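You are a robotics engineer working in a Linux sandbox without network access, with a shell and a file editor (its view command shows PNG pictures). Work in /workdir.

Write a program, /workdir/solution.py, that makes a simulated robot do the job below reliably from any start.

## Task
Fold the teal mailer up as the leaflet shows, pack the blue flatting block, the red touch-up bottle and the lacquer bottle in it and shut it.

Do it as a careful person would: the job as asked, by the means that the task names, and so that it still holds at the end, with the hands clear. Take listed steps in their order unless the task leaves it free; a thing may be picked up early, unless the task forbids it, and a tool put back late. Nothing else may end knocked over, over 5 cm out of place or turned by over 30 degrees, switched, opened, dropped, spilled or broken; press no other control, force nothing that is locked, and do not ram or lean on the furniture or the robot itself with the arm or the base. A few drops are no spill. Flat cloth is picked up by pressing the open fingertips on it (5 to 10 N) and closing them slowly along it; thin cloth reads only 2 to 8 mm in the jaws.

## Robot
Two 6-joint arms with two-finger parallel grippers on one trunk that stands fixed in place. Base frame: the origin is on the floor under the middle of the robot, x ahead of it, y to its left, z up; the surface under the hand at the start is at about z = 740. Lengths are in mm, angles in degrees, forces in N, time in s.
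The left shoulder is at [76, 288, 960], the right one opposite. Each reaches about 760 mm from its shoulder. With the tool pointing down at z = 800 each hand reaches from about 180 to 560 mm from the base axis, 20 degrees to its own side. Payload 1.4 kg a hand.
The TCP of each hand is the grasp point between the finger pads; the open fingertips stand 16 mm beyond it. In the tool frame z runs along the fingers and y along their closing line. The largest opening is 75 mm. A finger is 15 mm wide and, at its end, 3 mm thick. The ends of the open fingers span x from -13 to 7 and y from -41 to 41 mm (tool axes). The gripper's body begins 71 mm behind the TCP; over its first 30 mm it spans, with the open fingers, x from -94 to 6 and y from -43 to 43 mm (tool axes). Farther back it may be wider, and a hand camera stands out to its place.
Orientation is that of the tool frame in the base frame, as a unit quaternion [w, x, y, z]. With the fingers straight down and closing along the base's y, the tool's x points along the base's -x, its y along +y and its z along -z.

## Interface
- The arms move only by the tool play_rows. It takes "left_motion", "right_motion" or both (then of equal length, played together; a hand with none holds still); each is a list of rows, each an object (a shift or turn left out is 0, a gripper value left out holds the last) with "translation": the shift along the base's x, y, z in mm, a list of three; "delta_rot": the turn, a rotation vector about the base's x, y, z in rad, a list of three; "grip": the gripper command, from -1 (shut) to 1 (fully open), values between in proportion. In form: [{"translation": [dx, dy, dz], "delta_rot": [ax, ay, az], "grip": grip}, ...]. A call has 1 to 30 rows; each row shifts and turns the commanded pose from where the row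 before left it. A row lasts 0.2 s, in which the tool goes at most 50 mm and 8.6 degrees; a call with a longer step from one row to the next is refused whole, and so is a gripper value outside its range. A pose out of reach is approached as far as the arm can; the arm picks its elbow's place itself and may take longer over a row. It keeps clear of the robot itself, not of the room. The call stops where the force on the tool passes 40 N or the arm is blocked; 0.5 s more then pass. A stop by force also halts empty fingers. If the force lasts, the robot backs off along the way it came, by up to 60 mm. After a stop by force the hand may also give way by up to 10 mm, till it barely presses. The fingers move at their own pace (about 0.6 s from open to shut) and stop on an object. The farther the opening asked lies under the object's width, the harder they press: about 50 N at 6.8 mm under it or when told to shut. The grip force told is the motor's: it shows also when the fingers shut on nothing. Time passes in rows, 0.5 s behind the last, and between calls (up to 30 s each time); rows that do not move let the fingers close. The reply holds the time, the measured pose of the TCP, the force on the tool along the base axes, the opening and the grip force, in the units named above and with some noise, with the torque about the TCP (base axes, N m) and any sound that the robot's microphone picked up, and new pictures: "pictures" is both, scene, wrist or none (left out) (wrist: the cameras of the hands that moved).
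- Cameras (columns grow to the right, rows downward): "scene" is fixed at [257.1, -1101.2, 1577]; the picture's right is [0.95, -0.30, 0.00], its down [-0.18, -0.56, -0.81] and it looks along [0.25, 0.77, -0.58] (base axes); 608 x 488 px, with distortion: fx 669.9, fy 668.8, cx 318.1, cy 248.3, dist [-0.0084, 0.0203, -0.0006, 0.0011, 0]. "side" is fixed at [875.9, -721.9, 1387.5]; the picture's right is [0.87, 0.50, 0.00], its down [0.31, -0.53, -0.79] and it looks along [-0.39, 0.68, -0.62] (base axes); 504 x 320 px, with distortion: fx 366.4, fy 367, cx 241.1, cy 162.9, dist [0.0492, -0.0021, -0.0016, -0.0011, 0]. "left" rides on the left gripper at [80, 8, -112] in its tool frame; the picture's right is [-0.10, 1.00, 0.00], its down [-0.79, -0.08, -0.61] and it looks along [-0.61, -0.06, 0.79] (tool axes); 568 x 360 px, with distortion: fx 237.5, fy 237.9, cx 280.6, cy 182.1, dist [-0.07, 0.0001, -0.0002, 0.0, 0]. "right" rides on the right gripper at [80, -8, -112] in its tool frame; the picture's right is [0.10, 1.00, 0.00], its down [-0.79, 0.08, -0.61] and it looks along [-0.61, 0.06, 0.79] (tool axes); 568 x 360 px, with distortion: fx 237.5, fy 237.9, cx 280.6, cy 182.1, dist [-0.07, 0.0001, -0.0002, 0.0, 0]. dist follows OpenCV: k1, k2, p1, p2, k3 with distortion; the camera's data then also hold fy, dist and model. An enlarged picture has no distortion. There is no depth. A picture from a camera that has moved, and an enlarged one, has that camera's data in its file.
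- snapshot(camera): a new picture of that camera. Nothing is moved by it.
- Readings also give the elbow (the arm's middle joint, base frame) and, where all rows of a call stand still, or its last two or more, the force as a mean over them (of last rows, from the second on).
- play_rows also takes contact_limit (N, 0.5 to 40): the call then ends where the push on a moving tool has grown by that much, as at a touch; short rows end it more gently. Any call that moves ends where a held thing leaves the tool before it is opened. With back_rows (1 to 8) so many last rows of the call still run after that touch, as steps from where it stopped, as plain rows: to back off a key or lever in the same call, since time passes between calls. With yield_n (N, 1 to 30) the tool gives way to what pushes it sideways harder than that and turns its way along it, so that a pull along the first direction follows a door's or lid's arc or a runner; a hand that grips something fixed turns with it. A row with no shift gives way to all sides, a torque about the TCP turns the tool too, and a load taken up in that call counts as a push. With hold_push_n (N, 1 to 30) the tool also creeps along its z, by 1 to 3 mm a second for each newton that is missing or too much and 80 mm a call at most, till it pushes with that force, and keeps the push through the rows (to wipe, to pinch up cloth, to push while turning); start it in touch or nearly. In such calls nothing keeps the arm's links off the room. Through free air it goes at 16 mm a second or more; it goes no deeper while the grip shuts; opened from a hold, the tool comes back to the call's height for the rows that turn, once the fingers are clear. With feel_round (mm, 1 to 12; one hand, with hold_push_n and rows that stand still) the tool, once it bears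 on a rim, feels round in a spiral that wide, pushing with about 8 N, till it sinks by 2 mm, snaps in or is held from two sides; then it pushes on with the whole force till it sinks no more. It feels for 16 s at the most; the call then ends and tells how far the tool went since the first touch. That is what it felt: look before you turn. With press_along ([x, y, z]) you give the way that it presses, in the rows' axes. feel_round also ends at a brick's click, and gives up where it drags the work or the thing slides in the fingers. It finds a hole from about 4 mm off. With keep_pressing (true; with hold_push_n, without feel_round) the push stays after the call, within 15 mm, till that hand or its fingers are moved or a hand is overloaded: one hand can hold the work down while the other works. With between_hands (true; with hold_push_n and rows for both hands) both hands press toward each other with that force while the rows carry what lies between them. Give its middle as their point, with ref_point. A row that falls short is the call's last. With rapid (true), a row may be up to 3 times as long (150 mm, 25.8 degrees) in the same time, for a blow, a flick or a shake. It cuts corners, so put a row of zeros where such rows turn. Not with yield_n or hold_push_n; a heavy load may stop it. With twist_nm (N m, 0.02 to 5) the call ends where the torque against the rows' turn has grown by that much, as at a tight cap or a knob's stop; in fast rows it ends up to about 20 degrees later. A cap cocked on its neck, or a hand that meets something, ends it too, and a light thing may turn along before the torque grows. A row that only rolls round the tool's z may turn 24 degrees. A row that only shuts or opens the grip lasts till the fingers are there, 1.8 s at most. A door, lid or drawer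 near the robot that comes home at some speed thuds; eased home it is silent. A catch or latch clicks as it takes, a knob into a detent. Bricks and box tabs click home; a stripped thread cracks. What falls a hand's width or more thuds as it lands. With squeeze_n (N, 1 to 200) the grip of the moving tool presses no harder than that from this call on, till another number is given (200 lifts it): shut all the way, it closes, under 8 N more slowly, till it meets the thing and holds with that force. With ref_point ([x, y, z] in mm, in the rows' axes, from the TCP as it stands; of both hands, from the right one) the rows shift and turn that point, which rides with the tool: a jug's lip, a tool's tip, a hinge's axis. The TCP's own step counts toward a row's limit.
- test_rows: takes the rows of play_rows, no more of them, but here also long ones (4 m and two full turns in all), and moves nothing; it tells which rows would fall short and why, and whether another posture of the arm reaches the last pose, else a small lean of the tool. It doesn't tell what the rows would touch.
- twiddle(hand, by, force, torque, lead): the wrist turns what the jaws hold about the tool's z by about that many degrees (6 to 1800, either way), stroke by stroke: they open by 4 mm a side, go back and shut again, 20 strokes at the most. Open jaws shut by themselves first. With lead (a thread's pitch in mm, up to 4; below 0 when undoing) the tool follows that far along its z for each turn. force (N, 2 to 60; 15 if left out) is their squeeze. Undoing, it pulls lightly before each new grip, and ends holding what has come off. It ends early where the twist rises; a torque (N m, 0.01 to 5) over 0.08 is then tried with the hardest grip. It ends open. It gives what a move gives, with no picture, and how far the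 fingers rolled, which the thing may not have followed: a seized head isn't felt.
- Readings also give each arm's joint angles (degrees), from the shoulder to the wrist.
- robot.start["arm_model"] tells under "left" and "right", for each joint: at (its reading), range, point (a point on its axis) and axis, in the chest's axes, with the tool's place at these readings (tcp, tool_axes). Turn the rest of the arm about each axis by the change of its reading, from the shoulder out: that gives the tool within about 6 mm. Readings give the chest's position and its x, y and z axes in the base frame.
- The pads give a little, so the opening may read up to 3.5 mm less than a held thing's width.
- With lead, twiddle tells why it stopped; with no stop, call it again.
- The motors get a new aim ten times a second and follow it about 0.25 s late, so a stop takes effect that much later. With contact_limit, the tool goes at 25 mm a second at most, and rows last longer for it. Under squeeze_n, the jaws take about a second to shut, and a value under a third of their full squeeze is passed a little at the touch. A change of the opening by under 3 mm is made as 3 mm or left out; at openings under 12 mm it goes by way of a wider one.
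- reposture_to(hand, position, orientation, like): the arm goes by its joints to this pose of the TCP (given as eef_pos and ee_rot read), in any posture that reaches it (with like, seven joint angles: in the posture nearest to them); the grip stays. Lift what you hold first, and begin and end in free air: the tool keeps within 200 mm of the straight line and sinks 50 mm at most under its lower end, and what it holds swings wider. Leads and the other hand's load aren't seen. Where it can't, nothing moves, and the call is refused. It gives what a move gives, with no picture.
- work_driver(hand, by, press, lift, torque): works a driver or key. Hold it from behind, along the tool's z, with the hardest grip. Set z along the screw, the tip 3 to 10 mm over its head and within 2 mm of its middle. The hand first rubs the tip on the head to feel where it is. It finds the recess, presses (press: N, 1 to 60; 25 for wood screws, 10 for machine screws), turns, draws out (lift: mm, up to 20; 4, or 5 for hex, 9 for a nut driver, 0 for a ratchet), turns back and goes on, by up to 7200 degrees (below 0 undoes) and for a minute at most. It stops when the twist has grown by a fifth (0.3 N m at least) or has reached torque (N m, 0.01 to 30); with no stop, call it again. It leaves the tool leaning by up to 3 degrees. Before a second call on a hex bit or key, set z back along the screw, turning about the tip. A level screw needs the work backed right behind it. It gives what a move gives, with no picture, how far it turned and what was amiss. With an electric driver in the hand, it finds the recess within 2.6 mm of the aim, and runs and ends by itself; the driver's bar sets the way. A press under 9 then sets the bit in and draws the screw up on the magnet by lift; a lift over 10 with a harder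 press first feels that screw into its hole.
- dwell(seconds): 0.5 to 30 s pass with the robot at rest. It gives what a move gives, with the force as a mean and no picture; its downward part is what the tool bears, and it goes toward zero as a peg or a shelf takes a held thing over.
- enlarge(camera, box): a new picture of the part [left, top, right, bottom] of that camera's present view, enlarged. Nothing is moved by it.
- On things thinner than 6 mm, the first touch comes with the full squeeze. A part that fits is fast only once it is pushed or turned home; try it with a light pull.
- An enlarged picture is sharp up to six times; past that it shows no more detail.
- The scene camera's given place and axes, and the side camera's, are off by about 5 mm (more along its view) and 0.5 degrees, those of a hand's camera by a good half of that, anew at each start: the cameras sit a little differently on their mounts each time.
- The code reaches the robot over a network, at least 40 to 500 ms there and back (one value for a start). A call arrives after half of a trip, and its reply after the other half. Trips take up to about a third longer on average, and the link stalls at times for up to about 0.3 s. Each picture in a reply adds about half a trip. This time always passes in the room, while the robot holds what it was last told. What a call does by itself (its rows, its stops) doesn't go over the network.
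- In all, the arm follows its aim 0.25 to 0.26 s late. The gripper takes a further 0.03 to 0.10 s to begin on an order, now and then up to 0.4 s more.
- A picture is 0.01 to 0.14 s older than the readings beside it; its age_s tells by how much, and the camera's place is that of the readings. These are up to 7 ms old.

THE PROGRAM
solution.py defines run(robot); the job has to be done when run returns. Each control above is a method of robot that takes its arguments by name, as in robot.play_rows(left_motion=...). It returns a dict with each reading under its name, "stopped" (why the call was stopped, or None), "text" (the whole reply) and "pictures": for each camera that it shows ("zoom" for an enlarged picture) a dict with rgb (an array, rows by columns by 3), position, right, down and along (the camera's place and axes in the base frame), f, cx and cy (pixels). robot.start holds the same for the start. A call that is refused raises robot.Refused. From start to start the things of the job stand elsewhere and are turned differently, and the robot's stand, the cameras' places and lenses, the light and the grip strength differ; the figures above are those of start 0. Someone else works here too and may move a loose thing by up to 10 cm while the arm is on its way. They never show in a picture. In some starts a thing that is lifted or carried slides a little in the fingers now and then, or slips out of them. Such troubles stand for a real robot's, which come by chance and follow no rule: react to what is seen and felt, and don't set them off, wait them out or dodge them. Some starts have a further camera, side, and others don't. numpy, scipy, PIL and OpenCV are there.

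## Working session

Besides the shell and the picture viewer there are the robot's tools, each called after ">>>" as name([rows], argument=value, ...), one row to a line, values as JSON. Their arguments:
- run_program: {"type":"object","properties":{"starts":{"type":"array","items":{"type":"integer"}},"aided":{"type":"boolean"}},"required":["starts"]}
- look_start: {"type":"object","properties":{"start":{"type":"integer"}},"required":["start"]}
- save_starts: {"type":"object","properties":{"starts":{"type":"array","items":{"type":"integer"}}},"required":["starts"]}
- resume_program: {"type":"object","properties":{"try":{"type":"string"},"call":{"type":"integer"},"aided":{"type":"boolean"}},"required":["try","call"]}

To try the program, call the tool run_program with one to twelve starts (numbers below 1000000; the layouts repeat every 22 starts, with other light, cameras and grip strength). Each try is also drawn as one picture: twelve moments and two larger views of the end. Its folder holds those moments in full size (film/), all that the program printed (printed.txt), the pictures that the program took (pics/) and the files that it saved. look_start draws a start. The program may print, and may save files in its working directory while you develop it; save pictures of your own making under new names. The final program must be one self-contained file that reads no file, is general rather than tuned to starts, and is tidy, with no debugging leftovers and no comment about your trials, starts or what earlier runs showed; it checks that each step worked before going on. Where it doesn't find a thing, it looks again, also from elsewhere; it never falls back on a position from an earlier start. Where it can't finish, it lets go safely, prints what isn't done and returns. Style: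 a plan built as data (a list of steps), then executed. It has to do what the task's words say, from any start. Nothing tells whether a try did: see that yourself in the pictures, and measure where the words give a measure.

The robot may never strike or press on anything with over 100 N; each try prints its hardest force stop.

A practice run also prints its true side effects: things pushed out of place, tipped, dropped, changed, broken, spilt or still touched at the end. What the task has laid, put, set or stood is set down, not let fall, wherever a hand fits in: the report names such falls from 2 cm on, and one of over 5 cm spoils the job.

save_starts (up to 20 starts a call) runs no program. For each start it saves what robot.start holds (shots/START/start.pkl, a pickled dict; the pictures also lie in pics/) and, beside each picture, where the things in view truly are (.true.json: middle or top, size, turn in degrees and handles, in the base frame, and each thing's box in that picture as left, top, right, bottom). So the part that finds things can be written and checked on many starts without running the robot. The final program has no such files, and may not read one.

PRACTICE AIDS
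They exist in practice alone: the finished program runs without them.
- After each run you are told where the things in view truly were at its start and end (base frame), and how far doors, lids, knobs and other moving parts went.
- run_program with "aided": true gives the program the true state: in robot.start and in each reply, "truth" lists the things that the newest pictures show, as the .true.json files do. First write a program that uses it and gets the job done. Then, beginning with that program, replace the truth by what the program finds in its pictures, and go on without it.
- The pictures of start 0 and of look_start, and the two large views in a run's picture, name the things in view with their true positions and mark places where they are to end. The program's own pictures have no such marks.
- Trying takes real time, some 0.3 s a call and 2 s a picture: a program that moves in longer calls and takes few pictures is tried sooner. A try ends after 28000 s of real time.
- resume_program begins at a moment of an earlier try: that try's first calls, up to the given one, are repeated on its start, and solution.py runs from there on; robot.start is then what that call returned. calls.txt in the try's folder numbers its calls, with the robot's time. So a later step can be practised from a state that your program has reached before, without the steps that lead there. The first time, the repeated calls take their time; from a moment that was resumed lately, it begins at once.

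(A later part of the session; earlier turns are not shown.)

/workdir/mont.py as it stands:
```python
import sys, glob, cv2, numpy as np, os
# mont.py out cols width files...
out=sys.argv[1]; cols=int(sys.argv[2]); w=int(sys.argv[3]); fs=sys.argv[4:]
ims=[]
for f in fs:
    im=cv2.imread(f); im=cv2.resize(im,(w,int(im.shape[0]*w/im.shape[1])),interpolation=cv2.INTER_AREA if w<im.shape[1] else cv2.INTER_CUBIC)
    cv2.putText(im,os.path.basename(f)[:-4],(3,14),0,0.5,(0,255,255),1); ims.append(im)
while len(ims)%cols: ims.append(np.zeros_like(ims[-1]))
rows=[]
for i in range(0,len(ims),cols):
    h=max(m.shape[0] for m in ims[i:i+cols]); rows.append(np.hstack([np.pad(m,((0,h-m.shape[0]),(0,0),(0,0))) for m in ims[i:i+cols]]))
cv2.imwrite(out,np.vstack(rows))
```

View /workdir/m.jpg

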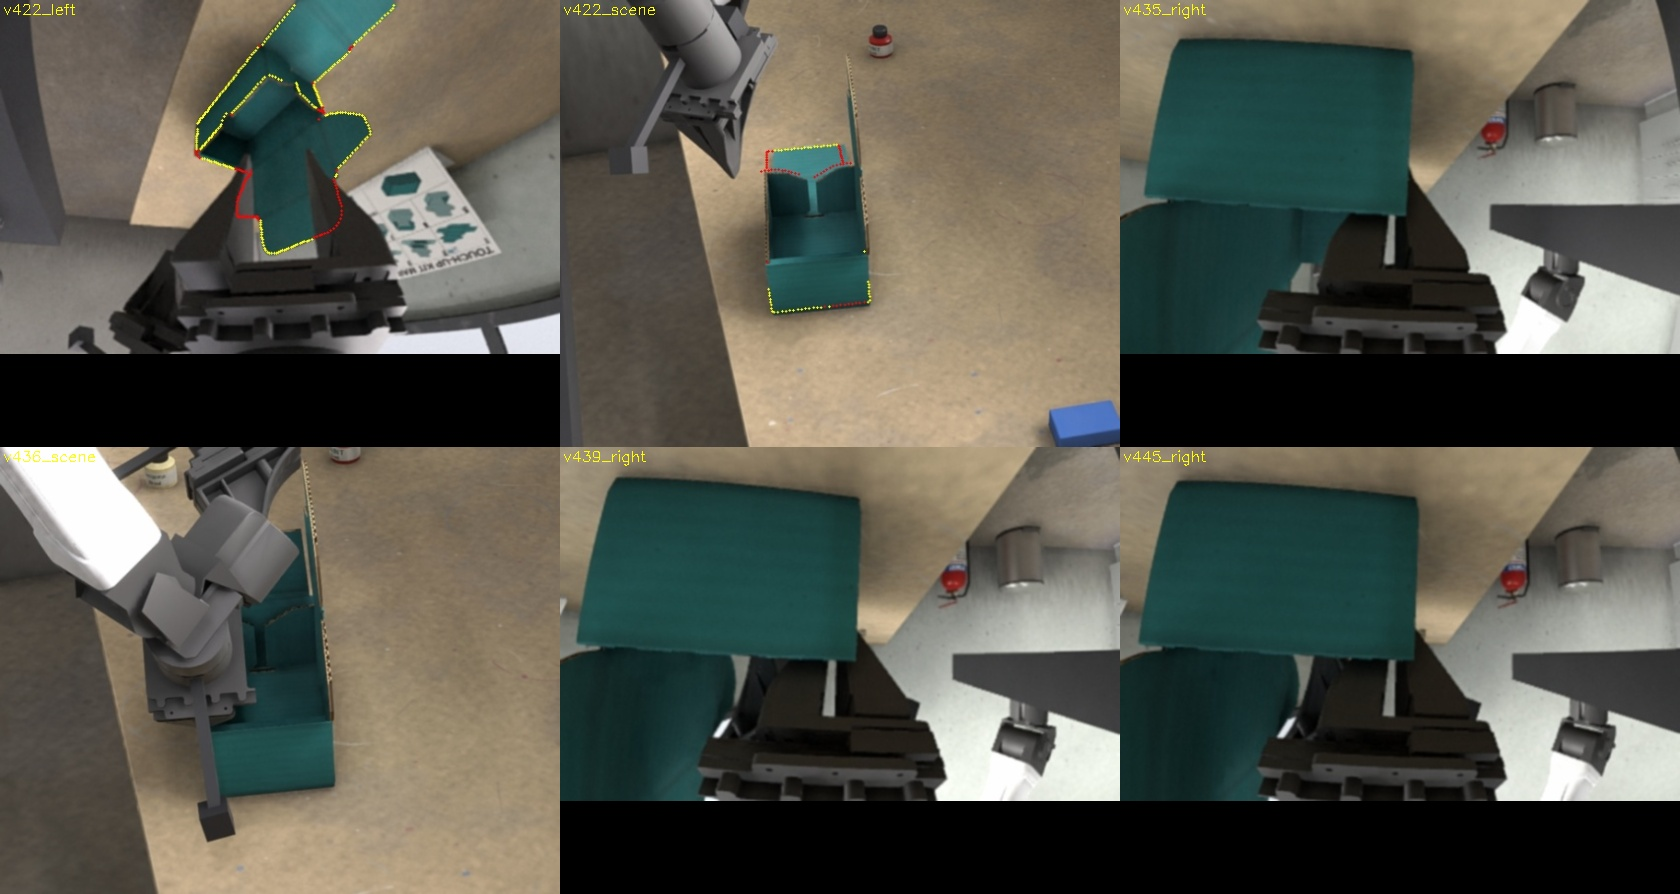

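```bash
cd /workdir; W=260 ./sh 071_start5 "== step 2" 75 | head -90
```

```text
== step 2 crease the front and back walls call 143
-- turn_blank [] 143
stroke right [190. 69. 0.] [ 620.8 -167.9 740. ] [ 534.1 -181.4 740. ] [482.3 8.3 -89.7]
look 153 [0.15 0.48 0.83] [486.5 -8.3 269.7]  | true [488, -15] y-90
-- overhang_front [] 153
overhang -25.8 [486.5 -8.3 269.7]
look 165 [0.73 0.75 0.09] [427.8 7.1 -89.1]  | true [431, -11] y-92
overhang 33.9 [427.8 7.1 -89.1]
-- lift_blank [] 165
seesaw 746 [324.1 48. 739.5] 347 [0.4 0.2 3.9]
pinch 2.1
look 188 [0.33 0.70] [419.1 -14.1 765.6 2.1 14.5 -97. ] back=8 lid=6 LO=-5 RO=7 RT=10 RI=10 | true [423, -22, 763] y-97 t14 RI=12 RO=6 RT=9
-- take_front [] 188
pinch 2.3
-- fold_back [] 194
peek 200 [357, -17, 764] y-80 t16 back=8 front=37 lid=7
peek 206 [418, -4, 789] y-81 t106 back=106
look 219 [0.29 0.38 0.63] [425.4 -38.8 -93.2] front=48 back=48 | true [425, -46] y-93 front=49 RI=2
== step 3 fold the front and back walls up call 219
-- fold_front [] 219
# 236 stopped in row 2 (right hand): the force on the tool passed its limit at 40 N (the readings are from after the stop)
[-15.7 -7.6 10.4] [0.3 1.5 1.1] [48.8 27. 7.1]
peek 238 [475, -51] y-104 back=45 front=75 RI=2
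-- press_back [] 241
# 249 right hand out of reach, approached as far as the arm can: row 9 (row 9: the arm can't take that pose from this posture; short by 4 mm and 1 degrees)
[13.9 1.6 31.6] [15. 0. 31.7] [-0.5 0.1 0.1]
peek 257 [475, -51] y-105 back=44 front=72
look 268 [0.85 0.76 0.13] [ 478.2 -31. -101.7] front=70 back=52 lid=-9 | true [475, -51] y-105 front=72 RI=2
FAILED 268 [check] Trouble('the back stands at 52 degrees') 
look 280 [0.76 0.77 0.12] [ 477. -29.9 -101.6] front=70 back=49 lid=-6 | true [475, -51] y-105 front=72 RI=2
-- fold_front [] 280
[ -3.7 -15. 31.8] [-9.6 3.2 10.1] [52.3 22. 3.3]
peek 299 [477, -51] y-105 back=44 front=145 LFE=-23 RFE=-23 RI=2
-- press_back [] 302
[15.4 -4.9 43. ] [15. 0. 31.7] [-5.9 -2. 9.5]
peek 324 [468, -47] y-109 back=142 front=86 LBE=-11 LFE=-11 lid=2 RBE=-11 RFE=-11
look 334 [0.79 0.59 0.12] [ 461.3 -31.3 -106.2] front=84 back=84 | true [457, -52] y-109 front=86 LFE=-11 RFE=-11
== step 4 fold the left front ear in call 334
-- hold_front [right] 334
pinch 2.3
look 343 [0.31 0.43] [421.9 -43.1 -93.8] front=87 back=82 | true [422, -50] y-94 back=80 front=89 LFE=-11 RFE=-11 RI=2
-- fold_ear [left front] 343
[-56.8 -31.8 13.6] [-57.7 -28. 15. ] [ 17.4 -51.8 34.8]
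peek 354 [422, -51] y-94 back=80 front=89 LFE=154 RFE=-11
look 360 [0.32 0.41] [421.8 -44.1 -93.9] front=85 back=82 LFE=73 | true [422, -51] y-94 back=80 front=89 RFE=-10 RI=2
== step 5 fold the left back ear in call 360
-- hold_front [right] 360
-- fold_ear [left back] 360
[-57.3 31.1 16.6] [-57.7 29.7 15. ] [ 17.1 -52.3 35. ]
peek 375 [421, -51] y-94 back=75 front=90 LBE=163 RFE=-10
look 381 [0.28 0.44] [420.7 -44.8 -93.8] front=85 back=76 LFE=73 LBE=96 | true [421, -52] y-94 back=75 front=89 RFE=-10 RI=2
== step 6 fold the right front ear in call 381
-- hold_front [left] 381
look 388 [0.41 0.46 0.59] [420.8 -44.7 -93.8] front=86 back=76 LFE=73 LBE=96 | true [421, -52] y-94 front=87 RFE=-10
pinch 2.1
-- fold_ear [right front] 393
[ 59.9 -27.5 13.2] [ 57.7 -26.8 15. ] [-26.8 -52. 34.5]
peek 403 [421, -54] y-97 back=75 front=90 RFE=128
look 409 [0.29 0.66] [420.7 -46.7 -96.9] front=89 back=76 LFE=73 LBE=96 RFE=78 | true [421, -54] y-97 back=75 front=90 RFE=77
== step 7 fold the right back ear in call 409
-- hold_front [left] 409
-- fold_ear [right back] 409
[58.8 33.5 16.5] [57.7 31.7 15. ] [-26.2 -53.8 34.5]
peek 419 [421, -54] y-97 back=73 front=90 RBE=130 RFE=77
look 425 [0.29 0.67] [420.4 -46.3 -96.9] front=89 back=74 LFE=73 LBE=96 RFE=79 RBE=79 | true [421, -53] y-97 back=73 front=90 RBE=77 RFE=77
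== step 8 fold the right side wall up and lock it call 425
-- hold_front [left] 425
-- right_back [right] 425
-- close_side [right] 429
peek 437 [422, -52] y-97 back=83 front=90 RBE=77 RFE=77 RI=2 RO=4 RT=29
[72.5 -6.2 15.4] 35.4
peek 440 [422, -52] y-97 back=83 front=90 RBE=77 RFE=77 RI=2 RO=4 RT=29
[75.3 -6.4 21. ] 3.2
peek 443 [421, -52] y-97 back=83 front=90 RBE=77 RI=2 RO=4 RT=29
sq 10 [77.5 -5.8 30.3] 2.3 23.3 [0.8 1.9 0.3]
 8 [76.1 -7.7 28.9] 2.3 [-4. -0.8 13.5]
```

```bash
cd /workdir; W=220 ./sh 071_start18 "== step 1" 70 | tail -45; W=260 ./sh 071_start17 "== step 2" 40
```

```text
-- find_bench_edge [] 141
edge 226 0.20 228 4.1 3.6 [[201 0.48] [228 0.25] [228 0.25]]
-- clear_bench [] 147
== step 2 crease the front and back walls call 148
-- turn_blank [] 148
-- overhang_front [] 148
overhang -37.5 [367.8 -4.2 259.8]
look 161 [0.44 0.39 0.54] [304.3 -9.8 -89.9]  | true [303, -13] y-90
overhang 35.8 [304.3 -9.8 -89.9]
-- lift_blank [] 161
seesaw 745 [199.5 31.4 743.8] 226 [ 1.4 0.6 25.6]
pinch 0.00
FAILED 178 [lift_blank pinch] Trouble('the right hand missed the side wall') 
# 188 right hand out of reach, approached as far as the arm can: row 2 (row 2: joint 4 at its end (1 is at the shoulder); short by 14 mm and 0 degrees)
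look 193 [0.51 0.36 0.66] [307.1 -1.3 -86.5]  | true [306, -5] y-86
-- turn_blank [] 193
stroke left [-243.5 -22. 0. ] [270.2 240.3 740. ] [279.5 142.8 740. ] [334.2 -77. -81.6]
look 203 [0.27 0.49 0.48] [326. -70.6 -82.5]  | true [325, -74] y-82
stroke right [150.5 -80. 0. ] [ 266.4 -230.3 740. ] [ 289.5 -126.5 740. ] [371.1 5. -90.7]
look 213 [0.44 0.34 0.47] [347.8 -9.7 -91.3]  | true [347, -14] y-91
stroke right [190. -69. 0.] [ 274.4 -198.1 740. ] [ 322.4 -198. 740. ] [360.9 -5. -86.3]
look 223 [0.50 0.29 0.46] [357.5 -5. -87.6]  | true [357, -9] y-88
-- overhang_front [] 223
overhang -15.7 [357.5 -5. -87.6]
look 237 [0.42 0.37 0.51] [307.3 -5.2 -90.1]  | true [306, -9] y-90
overhang 32.6 [307.3 -5.2 -90.1]
-- lift_blank [] 237
seesaw 745.2 [203.3 36.3 744. ] 226 [ 1.6 0.8 22.3]
pinch 0.00
FAILED 254 [lift_blank pinch] Trouble('the right hand missed the side wall') 
# 264 right hand out of reach, approached as far as the arm can: row 2 (row 2: joint 4 at its end (1 is at the shoulder); short by 9 mm and 0 degrees)
look 269 [0.51 0.39 0.63] [310.6 5.1 -85.8]  | true [309, 1] y-86
-- turn_blank [] 269
stroke left [-243.5 -22. 0. ] [270.9 246.4 740. ] [281.3 149. 740. ] [338.6 -70.2 -80.9]
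look 279 [0.27 0.47 0.42] [329.5 -61.5 -81.9]  | true [328, -65] y-82
stroke right [150.5 -80. 0. ] [ 271.4 -221.7 740. ] [ 290.2 -127.1 740. ] [368.5 6.4 -89.3]
look 289 [0.46 0.32 0.51] [348.8 -3.6 -90.1]  | true [348, -8] y-90
stroke right [150.5 -80. 0. ] [ 268.5 -153.9 740. ] [ 275.6 -117.3 740. ] [360.1 12.4 -92. ]
look 299 [0.46 0.29 0.48] [350.3 0.4 -90.8]  | true [349, -4] y-91
-- overhang_front [] 299
overhang -10.9 [350.3 0.4 -90.8]
look 312 [0.41 0.41 0.54] [305.8 -0.4 -90.1]  | true [305, -4] y-90
overhang 34.1 [305.8 -0.4 -90.1]
-- lift_blank [] 312
seesaw 745.6 [203.7 42.3 744. ] 226 [ 0. 0.3 19.9]
== step 2 crease the front and back walls call 150
-- turn_blank [] 150
-- overhang_front [] 150
overhang -54.2 [366. 37.2 260.3]
look 164 [0.74 0.61 0.71] [282.5 34.3 -88. ]  | true [278, 34] y-88
overhang 40 [282.5 34.3 -88. ]
-- lift_blank [] 164
seesaw 745 [178.2 75. 736. ] 207 [0. 1.1 2.7]
pinch 2.1
look 184 [0.45 0.43] [382.4 -7.7 767.7 2. 14.4 -95.7] back=8 lid=4 RO=10 RT=10 RI=10 | true [380, -5, 767] y-96 t14 RI=10 RO=7 RT=10
-- take_front [] 184
pinch 2.4
-- fold_back [] 190
peek 196 [351, 0, 759] y-78 t13 back=8 front=40 lid=5
peek 202 [401, 13, 790] y-78 t93 back=93 front=15 RO=3
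look 215 [0.67 0.77 0.75] [406.3 -11.3 -90.7] front=48 back=40 lid=-4 | true [403, -12] y-91 front=48 RO=2
== step 3 fold the front and back walls up call 215
-- fold_front [] 215
[ -5.9 -14.5 31.5] [-6.7 0.8 5.3] [52.3 22.7 2.5]
peek 233 [403, -12] y-91 back=38 front=137 LFE=-4 RFE=-4
-- press_back [] 236
[15. -1.6 41.9] [15. 0. 31.7] [-1.2 0.4 8.2]
peek 258 [392, -11] y-95 back=142 front=81 LBE=-13 RBE=-13
look 268 [0.66 0.62 0.59] [395.3 -13.9 -95.4] front=108 back=86 | true [391, -11] y-95 front=81
FAILED 268 [check] Trouble('the front stands at 108 degrees') 
look 278 [0.68 0.65 0.58] [395.2 -14.2 -95.5] front=109 back=86 | true [391, -11] y-95 front=81
-- fold_front [] 278
-- press_back [] 278
[14.3 1.5 42.1] [15. 0. 31.7] [0.6 1.1 9.4]
peek 296 [391, -11] y-95 back=146 front=81 LBE=-20 lid=5 RBE=-20
look 306 [0.60 0.56 0.53] [392.1 -14.5 -95.7] front=109 back=88 lid=2 | true [389, -11] y-96 front=80 LBE=-12 RBE=-12 RO=2
FAILED 306 [check] Trouble('the front stands at 109 degrees') 
look 316 [0.67 0.65 0.51] [392.2 -15.1 -95.7] front=108 back=88 lid=2 | true [389, -11] y-96 front=80 RBE=-12 RO=2
-- fold_front [] 316
-- press_back [] 316
[14.2 1. 40.8] [15. 0. 31.7] [0.7 0.9 9.6]
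peek 333 [389, -11] y-96 back=147 front=78 LBE=-26 lid=4 RBE=-26
look 343 [0.63 0.55 0.43] [393.5 -16.9 -96.7] front=77 back=86 lid=7 | true [388, -11] y-96 front=77 RBE=-14 RO=2
== step 4 fold the left front ear in call 343
-- hold_front [right] 343
pinch 2.4
```

```bash
cd /workdir; grep -h "^edge" runs/07[01]_*/log.txt runs/069*/log.txt | cut -c1-120; ls runs/071_start18/pics | sed -n 1,200p | grep -E "^0(3[5-9]|4[0-6]|14[0-9])" ; ls runs/071_start18/pics | wc -l;  ls runs/071_start18/pics | head -80 | tr '\n' ' '
```

```text
edge 283.0 0.35 283 4.1 1.61 [[291 0.69] [276 0.47] [280 0.34]]
edge 285.0 0.39 285 4.5 1.32 [[292 0.73] [278 0.49] [281 0.39]]
edge 336.0 0.14 341 3.6 2.5 [[343 0.50] [338 0.23] [326 0.32]]
edge 340.0 0.18 340 4.4 1.99 [[344 0.56] [337 0.34] [329 0.42]]
edge 207.0 0.26 205 3.9 1.54 [[203 0.35] [209 0.28] [203 0.23]]
edge 209.0 0.32 205 3.9 1.01 [[203 0.34] [209 0.27] [204 0.25]]
edge 252.0 0.39 250 5.1 1.32 [[255 0.42] [250 0.51] [249 0.43]]
edge 252.0 0.37 251 5.1 1.33 [[255 0.43] [250 0.52] [249 0.43]]
edge 244.0 0.28 242 4.2 1.25 [[247 0.30] [240 0.40] [240 0.32]]
edge 245.0 0.38 243 4.6 1.28 [[247 0.34] [241 0.49] [241 0.41]]
edge 247.0 0.30 246 4.5 1.29 [[248 0.51] [238 0.35] [247 0.27]]
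edge 248.0 0.31 247 4.6 1.03 [[249 0.51] [240 0.32] [248 0.30]]
edge 283.0 0.33 284 3.9 1.62 [[291 0.68] [275 0.47] [281 0.33]]
edge 285.0 0.36 285 4.4 1.20 [[291 0.67] [277 0.46] [281 0.39]]
edge 254.0 0.20 250 3.9 1.53 [[250 0.56] [239 0.32] [256 0.25]]
edge 254.0 0.32 250 4.9 1.27 [[251 0.63] [242 0.32] [252 0.32]]
edge 335.0 0.15 342 3.6 2.7 [[343 0.50] [338 0.22] [325 0.33]]
edge 340.0 0.20 339 4.5 1.77 [[344 0.56] [338 0.35] [330 0.43]]
edge 206.0 0.26 204 3.6 1.52 [[203 0.35] [210 0.30] [201 0.24]]
edge 207.0 0.31 205 3.8 0.99 [[203 0.35] [209 0.28] [203 0.24]]
edge 227.0 0.11 225.0 3.5 1.92 [[201.0 0.14] [226.0 0.19] [224.0 0.51]]
edge 226.0 0.20 228 4.1 3.6 [[201 0.48] [228 0.25] [228 0.25]]
edge 352.0 0.15 344 4.5 1.97 [[349 0.45] [323 0.22] [344 0.27]]
edge 347.0 0.19 341 4.8 2.2 [[349 0.52] [327 0.35] [342 0.31]]
edge 246.0 0.31 245 3.9 1.02 [[247 0.34] [236 0.41] [247 0.40]]
edge 247.0 0.30 245 4.2 1.17 [[248 0.36] [238 0.34] [246 0.35]]
edge 247.0 0.29 246 4.5 1.28 [[248 0.51] [238 0.34] [246 0.29]]
edge 249.0 0.28 247 4.6 1.02 [[249 0.51] [239 0.31] [248 0.28]]
036_right.json
036_right.png
040_scene.json
040_scene.png
041_left.json
041_left.png
042_right.json
042_right.png
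044_left.json
044_left.png
186
000_left.json 000_left.png 000_right.json 000_right.png 000_scene.json 000_scene.png 000_side.json 000_side.png 002_left.json 002_left.png 003_right.json 003_right.png 004_scene.json 004_scene.png 005_zoom.json 005_zoom.png 008_left.json 008_left.png 009_left.json 009_left.png 012_left.json 012_left.png 013_left.json 013_left.png 015_left.json 015_left.png 016_left.json 016_left.png 019_left.json 019_left.png 023_right.json 023_right.png 024_right.json 024_right.png 026_right.json 026_right.png 027_right.json 027_right.png 030_right.json 030_right.png 031_right.json 031_right.png 033_right.json 033_right.png 036_right.json 036_right.png 040_scene.json 040_scene.png 041_left.json 041_left.png 042_right.json 042_right.png 044_left.json 044_left.png 048_right.json 048_right.png 051_left.json 051_left.png 054_left.json 054_left.png 059_left.json 059_left.png 073_left.json 073_left.png 077_left.json 077_left.png 091_left.json 091_left.png 102_left.json 102_left.png 103_right.json 103_right.png 104_zoom.json 104_zoom.png 114_left.json 114_left.png 115_right.json 115_right.png 116_zoom.json 116_zoom.png 
```

```bash
cd /workdir; awk '$1>=219 && $1<=241' runs/071_start5/trace.txt | cut -c1-170; awk '$1>=425 && $1<=440' runs/071_start5/trace.txt | cut -c1-170
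```

```text
219 _dev_look l tip[-112 -74 203] aim[-111 -74 202] g24 F[ 0 -1 0] | r tip[105 -80 203] aim[105 -79 202] g0 F[1 2 0]
220 press_on l tip[-117 -87 204] aim[-116 -87 202] g24 F[-1 0 -1] | r tip[52 22 94] aim[50 24 93] g0 F[ 0 -2 1]
221 press_on l tip[-117 -87 204] aim[-116 -87 202] g24 F[-1 0 0] | r tip[50 24 14] aim[50 24 13] g0 F[0 1 1]
222 press_on l tip[-117 -87 204] aim[-116 -87 202] g24 F[ 0 -1 -1] | r tip[51 24 7] aim[50 24 3] g0 F[ 0 -1 3]
223 press_on l tip[-117 -87 204] aim[-116 -87 202] g24 F[0 1 0] | r tip[54 21 3] aim[50 24 3] g0 F[ 0 -2 23]
224 fold_front l tip[ -7 -110 22] aim[ -5 -108 20] g0 F[-2 -1 0] | r tip[53 21 3] aim[50 24 3] g0 F[ 1 -1 22]
225 fold_front l tip[ -7 -86 32] aim[ -5 -86 31] g0 F[ 0 -1 1] | r tip[53 21 3] aim[50 24 3] g0 F[ 2 -1 22]
226 sweep l tip[ -9 -63 45] aim[ -5 -71 43] g0 F[-1 -2 -2] | r tip[53 21 3] aim[50 24 3] g0 F[ 1 -2 22]
227 sweep l tip[ -8 -65 46] aim[ -2 -77 41] g0 F[ 0 -1 -1] | r tip[53 22 3] aim[50 24 3] g0 F[ 1 -1 23]
228 sweep l tip[ -5 -67 48] aim[ 0 -82 39] g0 F[ 0 0 -1] | r tip[53 22 3] aim[50 24 3] g0 F[ 0 -1 21]
229 sweep l tip[ -6 -64 48] aim[ 0 -72 42] g0 F[ 2 -1 0] | r tip[53 22 3] aim[50 24 3] g0 F[ 1 -2 22]
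230 sweep l tip[ -6 -53 47] aim[ 1 -56 43] g0 F[ 0 -3 1] | r tip[53 22 3] aim[50 24 3] g0 F[ 0 -1 22]
231 sweep l tip[ -6 -49 46] aim[ 2 -52 44] g0 F[-1 -3 1] | r tip[53 22 3] aim[50 24 3] g0 F[ 1 -1 23]
232 sweep l tip[ -4 -39 40] aim[ 3 -37 43] g0 F[-1 -5 1] | r tip[53 22 3] aim[50 24 3] g0 F[ 0 0 21]
233 sweep l tip[ -2 -36 43] aim[ 2 -33 47] g0 F[-1 -4 1] | r tip[53 22 3] aim[50 24 3] g0 F[ 1 0 22]
234 sweep l tip[ -3 -28 38] aim[ 0 -20 43] g0 F[ 1 -3 3] | r tip[53 22 3] aim[50 24 3] g0 F[ 0 -1 22]
235 sweep l tip[ -4 -23 32] aim[-1 -6 36] g0 F[-2 -8 7] | r tip[53 22 3] aim[50 24 3] g0 F[ 1 -1 22]
236 sweep l tip[ -3 -12 39] aim[-2 1 35] g0 F[ 1 -1 3] | r tip[47 26 8] aim[50 24 3] g0 F[0 0 0]
237 sweep l tip[-16 -8 10] aim[-3 1 29] g0 F[-2 0 1] | r tip[49 27 7] aim[50 24 3] g0 F[0 0 0]
238 fold_front l tip[-16 -8 10] aim[-3 1 29] g0 F[-2 0 1] | r tip[49 27 7] aim[50 24 3] g0 F[0 0 0]
239 call l tip[-17 -6 10] aim[-3 1 29] g0 F[-1 -1 0] | r tip[49 27 7] aim[50 24 3] g0 F[0 0 2]
240 fold_front l tip[ -9 -94 47] aim[ -5 -92 57] g0 F[ 1 1 -1] | r tip[49 27 7] aim[50 24 3] g0 F[ 0 -1 1]
241 shift l tip[-77 -93 140] aim[-75 -92 147] g0 F[ 0 1 -1] | r tip[49 27 7] aim[50 24 3] g0 F[1 0 1]
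425 _dev_look l tip[-26 -54 34] aim[-25 -51 37] g2 F[ 1 0 10] | r tip[109 -73 203] aim[111 -74 202] g0 F[0 1 0]
426 right_back l tip[-26 -53 34] aim[-25 -50 37] g2 F[ 1 0 11] | r tip[112 105 117] aim[112 105 118] g0 F[0 2 0]
427 right_back l tip[-26 -54 34] aim[-25 -50 37] g2 F[ 1 0 10] | r tip[114 41 118] aim[112 36 118] g0 F[ 1 2 -1]
428 right_back l tip[-26 -54 34] aim[-25 -50 37] g2 F[ 1 0 10] | r tip[113 76 120] aim[112 75 118] g0 F[-1 -2 0]
429 right_back l tip[-26 -54 34] aim[-25 -50 37] g2 F[ 0 0 11] | r tip[215 3 115] aim[215 0 118] g0 F[ 0 2 -1]
430 close_side l tip[-26 -54 34] aim[-25 -50 37] g2 F[1 0 9] | r tip[243 -5 28] aim[244 -4 26] g0 F[ 0 -1 0]
431 close_side l tip[-30 -49 44] aim[-30 -50 44] g2 F[-1 -1 -1] | r tip[243 -5 28] aim[244 -4 26] g0 F[ 1 -1 0]
432 close_side l tip[-30 -50 44] aim[-30 -50 44] g2 F[0 0 1] | r tip[240 -4 12] aim[239 -4 10] g0 F[0 1 0]
433 close_side l tip[-30 -50 44] aim[-30 -50 44] g2 F[-1 0 0] | r tip[197 -2 32] aim[194 -4 33] g0 F[ 0 1 -1]
434 close_side l tip[-27 -54 34] aim[-25 -50 37] g2 F[-1 -1 8] | r tip[196 -2 32] aim[194 -4 33] g0 F[ 0 0 -1]
435 close_side l tip[-27 -53 34] aim[-25 -50 37] g2 F[1 1 9] | r tip[ 92 -6 100] aim[ 92 -4 103] g0 F[0 0 0]
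436 close_side l tip[-27 -53 34] aim[-25 -50 37] g2 F[1 1 9] | r tip[ 92 -6 100] aim[ 92 -4 103] g0 F[0 0 0]
437 close_side l tip[-27 -53 34] aim[-25 -50 37] g2 F[1 1 9] | r tip[ 92 -6 100] aim[ 92 -4 103] g0 F[0 0 0]
438 call l tip[-27 -53 34] aim[-25 -50 37] g2 F[ 0 0 10] | r tip[72 -2 27] aim[73 -4 16] g35 F[ 0 -1 0]
439 call l tip[-27 -53 34] aim[-25 -50 37] g2 F[ 0 -1 9] | r tip[72 -2 18] aim[73 -4 16] g35 F[0 1 0]
440 close_side l tip[-27 -53 34] aim[-25 -50 37] g2 F[ 0 -1 9] | r tip[72 -2 18] aim[73 -4 16] g35 F[0 1 0]
```

```bash
cd /workdir/runs; python ../mont.py ../m.jpg 3 560 071_start18/pics/041_left.png 071_start18/pics/042_right.png 071_start18/pics/044_left.png 071_start5/v219_left.jpg 071_start5/v219_scene.jpg 071_start5/v238_scene.jpg 071_start5/v425_right.jpg 071_start5/v437_scene.jpg  071_start17/v268_left.jpg 071_start17/v268_right.jpg 071_start17/v268_scene.jpg 071_start17/v202_scene.jpg; ls 071_start17 | grep -E "v(19|20|26)"
```

```text
v196_scene.jpg
v201_scene.jpg
v202_right.jpg
v268_left.jpg
v268_right.jpg
v268_scene.jpg[ WARN:0@0.051] global loadsave.cpp:275 findDecoder imread_('071_start17/v202_scene.jpg'): can't open/read file: check file path/integrity
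Traceback (most recent call last):
  File "/workdir/runs/../mont.py", line 6, in <module>
    im=cv2.imread(f); im=cv2.resize(im,(w,int(im.shape[0]*w/im.shape[1])),interpolation=cv2.INTER_AREA if w<im.shape[1] else cv2.INTER_CUBIC)
                                              ^^^^^^^^
AttributeError: 'NoneType' object has no attribute 'shape'
```

View /workdir/m.jpg

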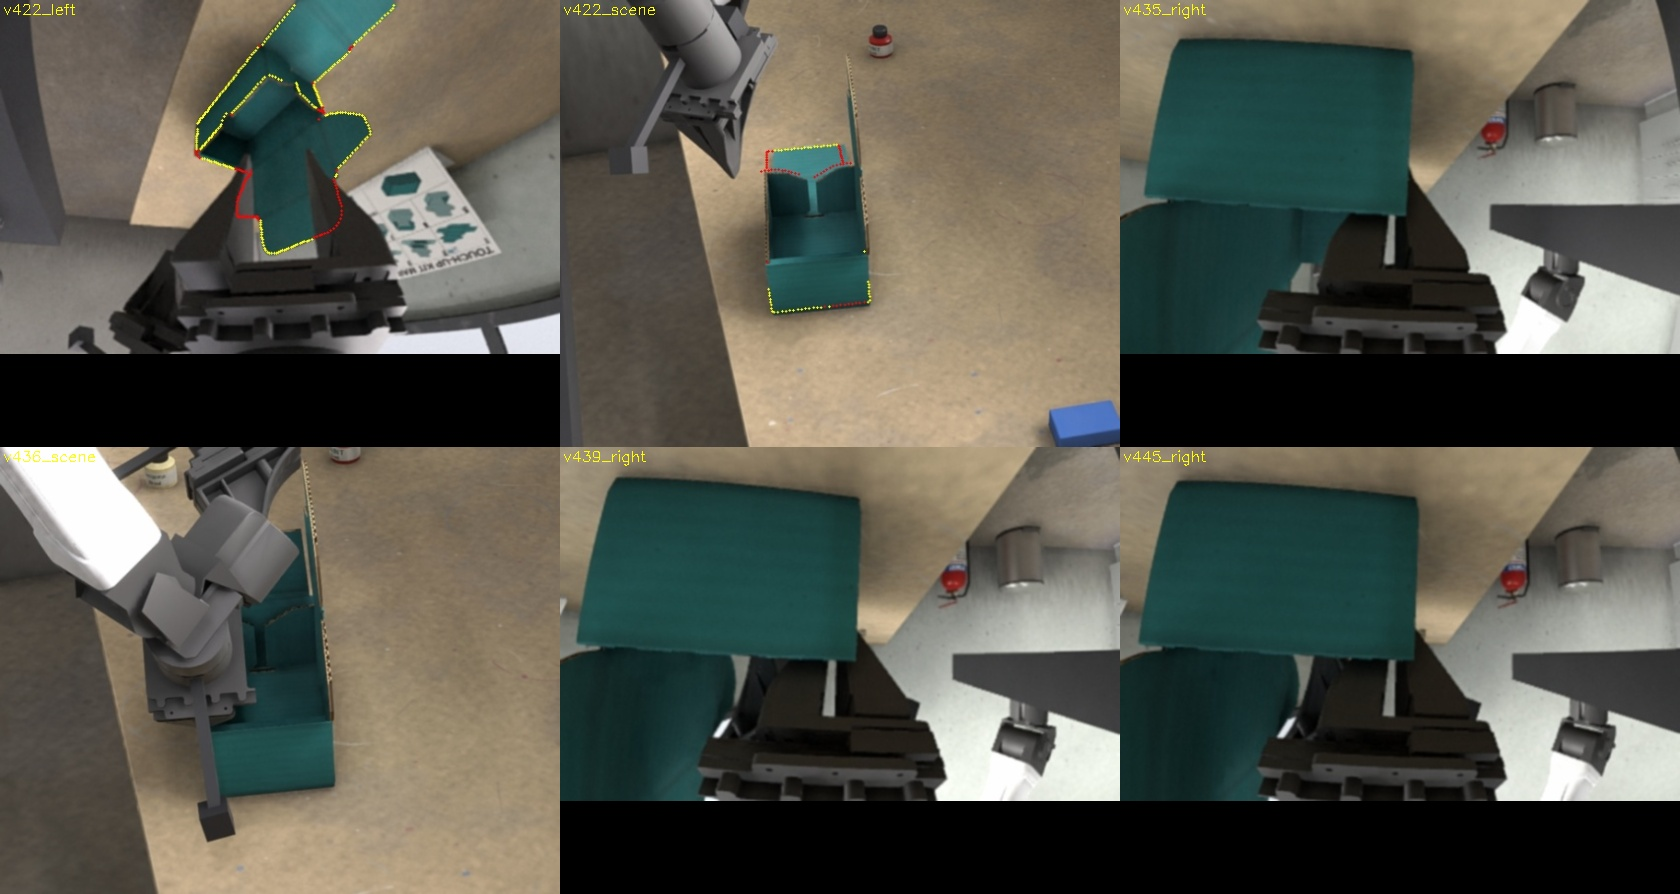

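```bash
cd /workdir/runs; python ../mont.py ../m.jpg 3 560 071_start18/pics/041_left.png 071_start18/pics/042_right.png 071_start18/pics/044_left.png 071_start5/v219_left.jpg 071_start5/v219_scene.jpg 071_start5/v238_scene.jpg 071_start5/v425_right.jpg 071_start5/v437_scene.jpg 071_start17/v201_scene.jpg 071_start17/v268_left.jpg 071_start17/v268_right.jpg 071_start17/v268_scene.jpg && echo ok
```

```text
ok
```

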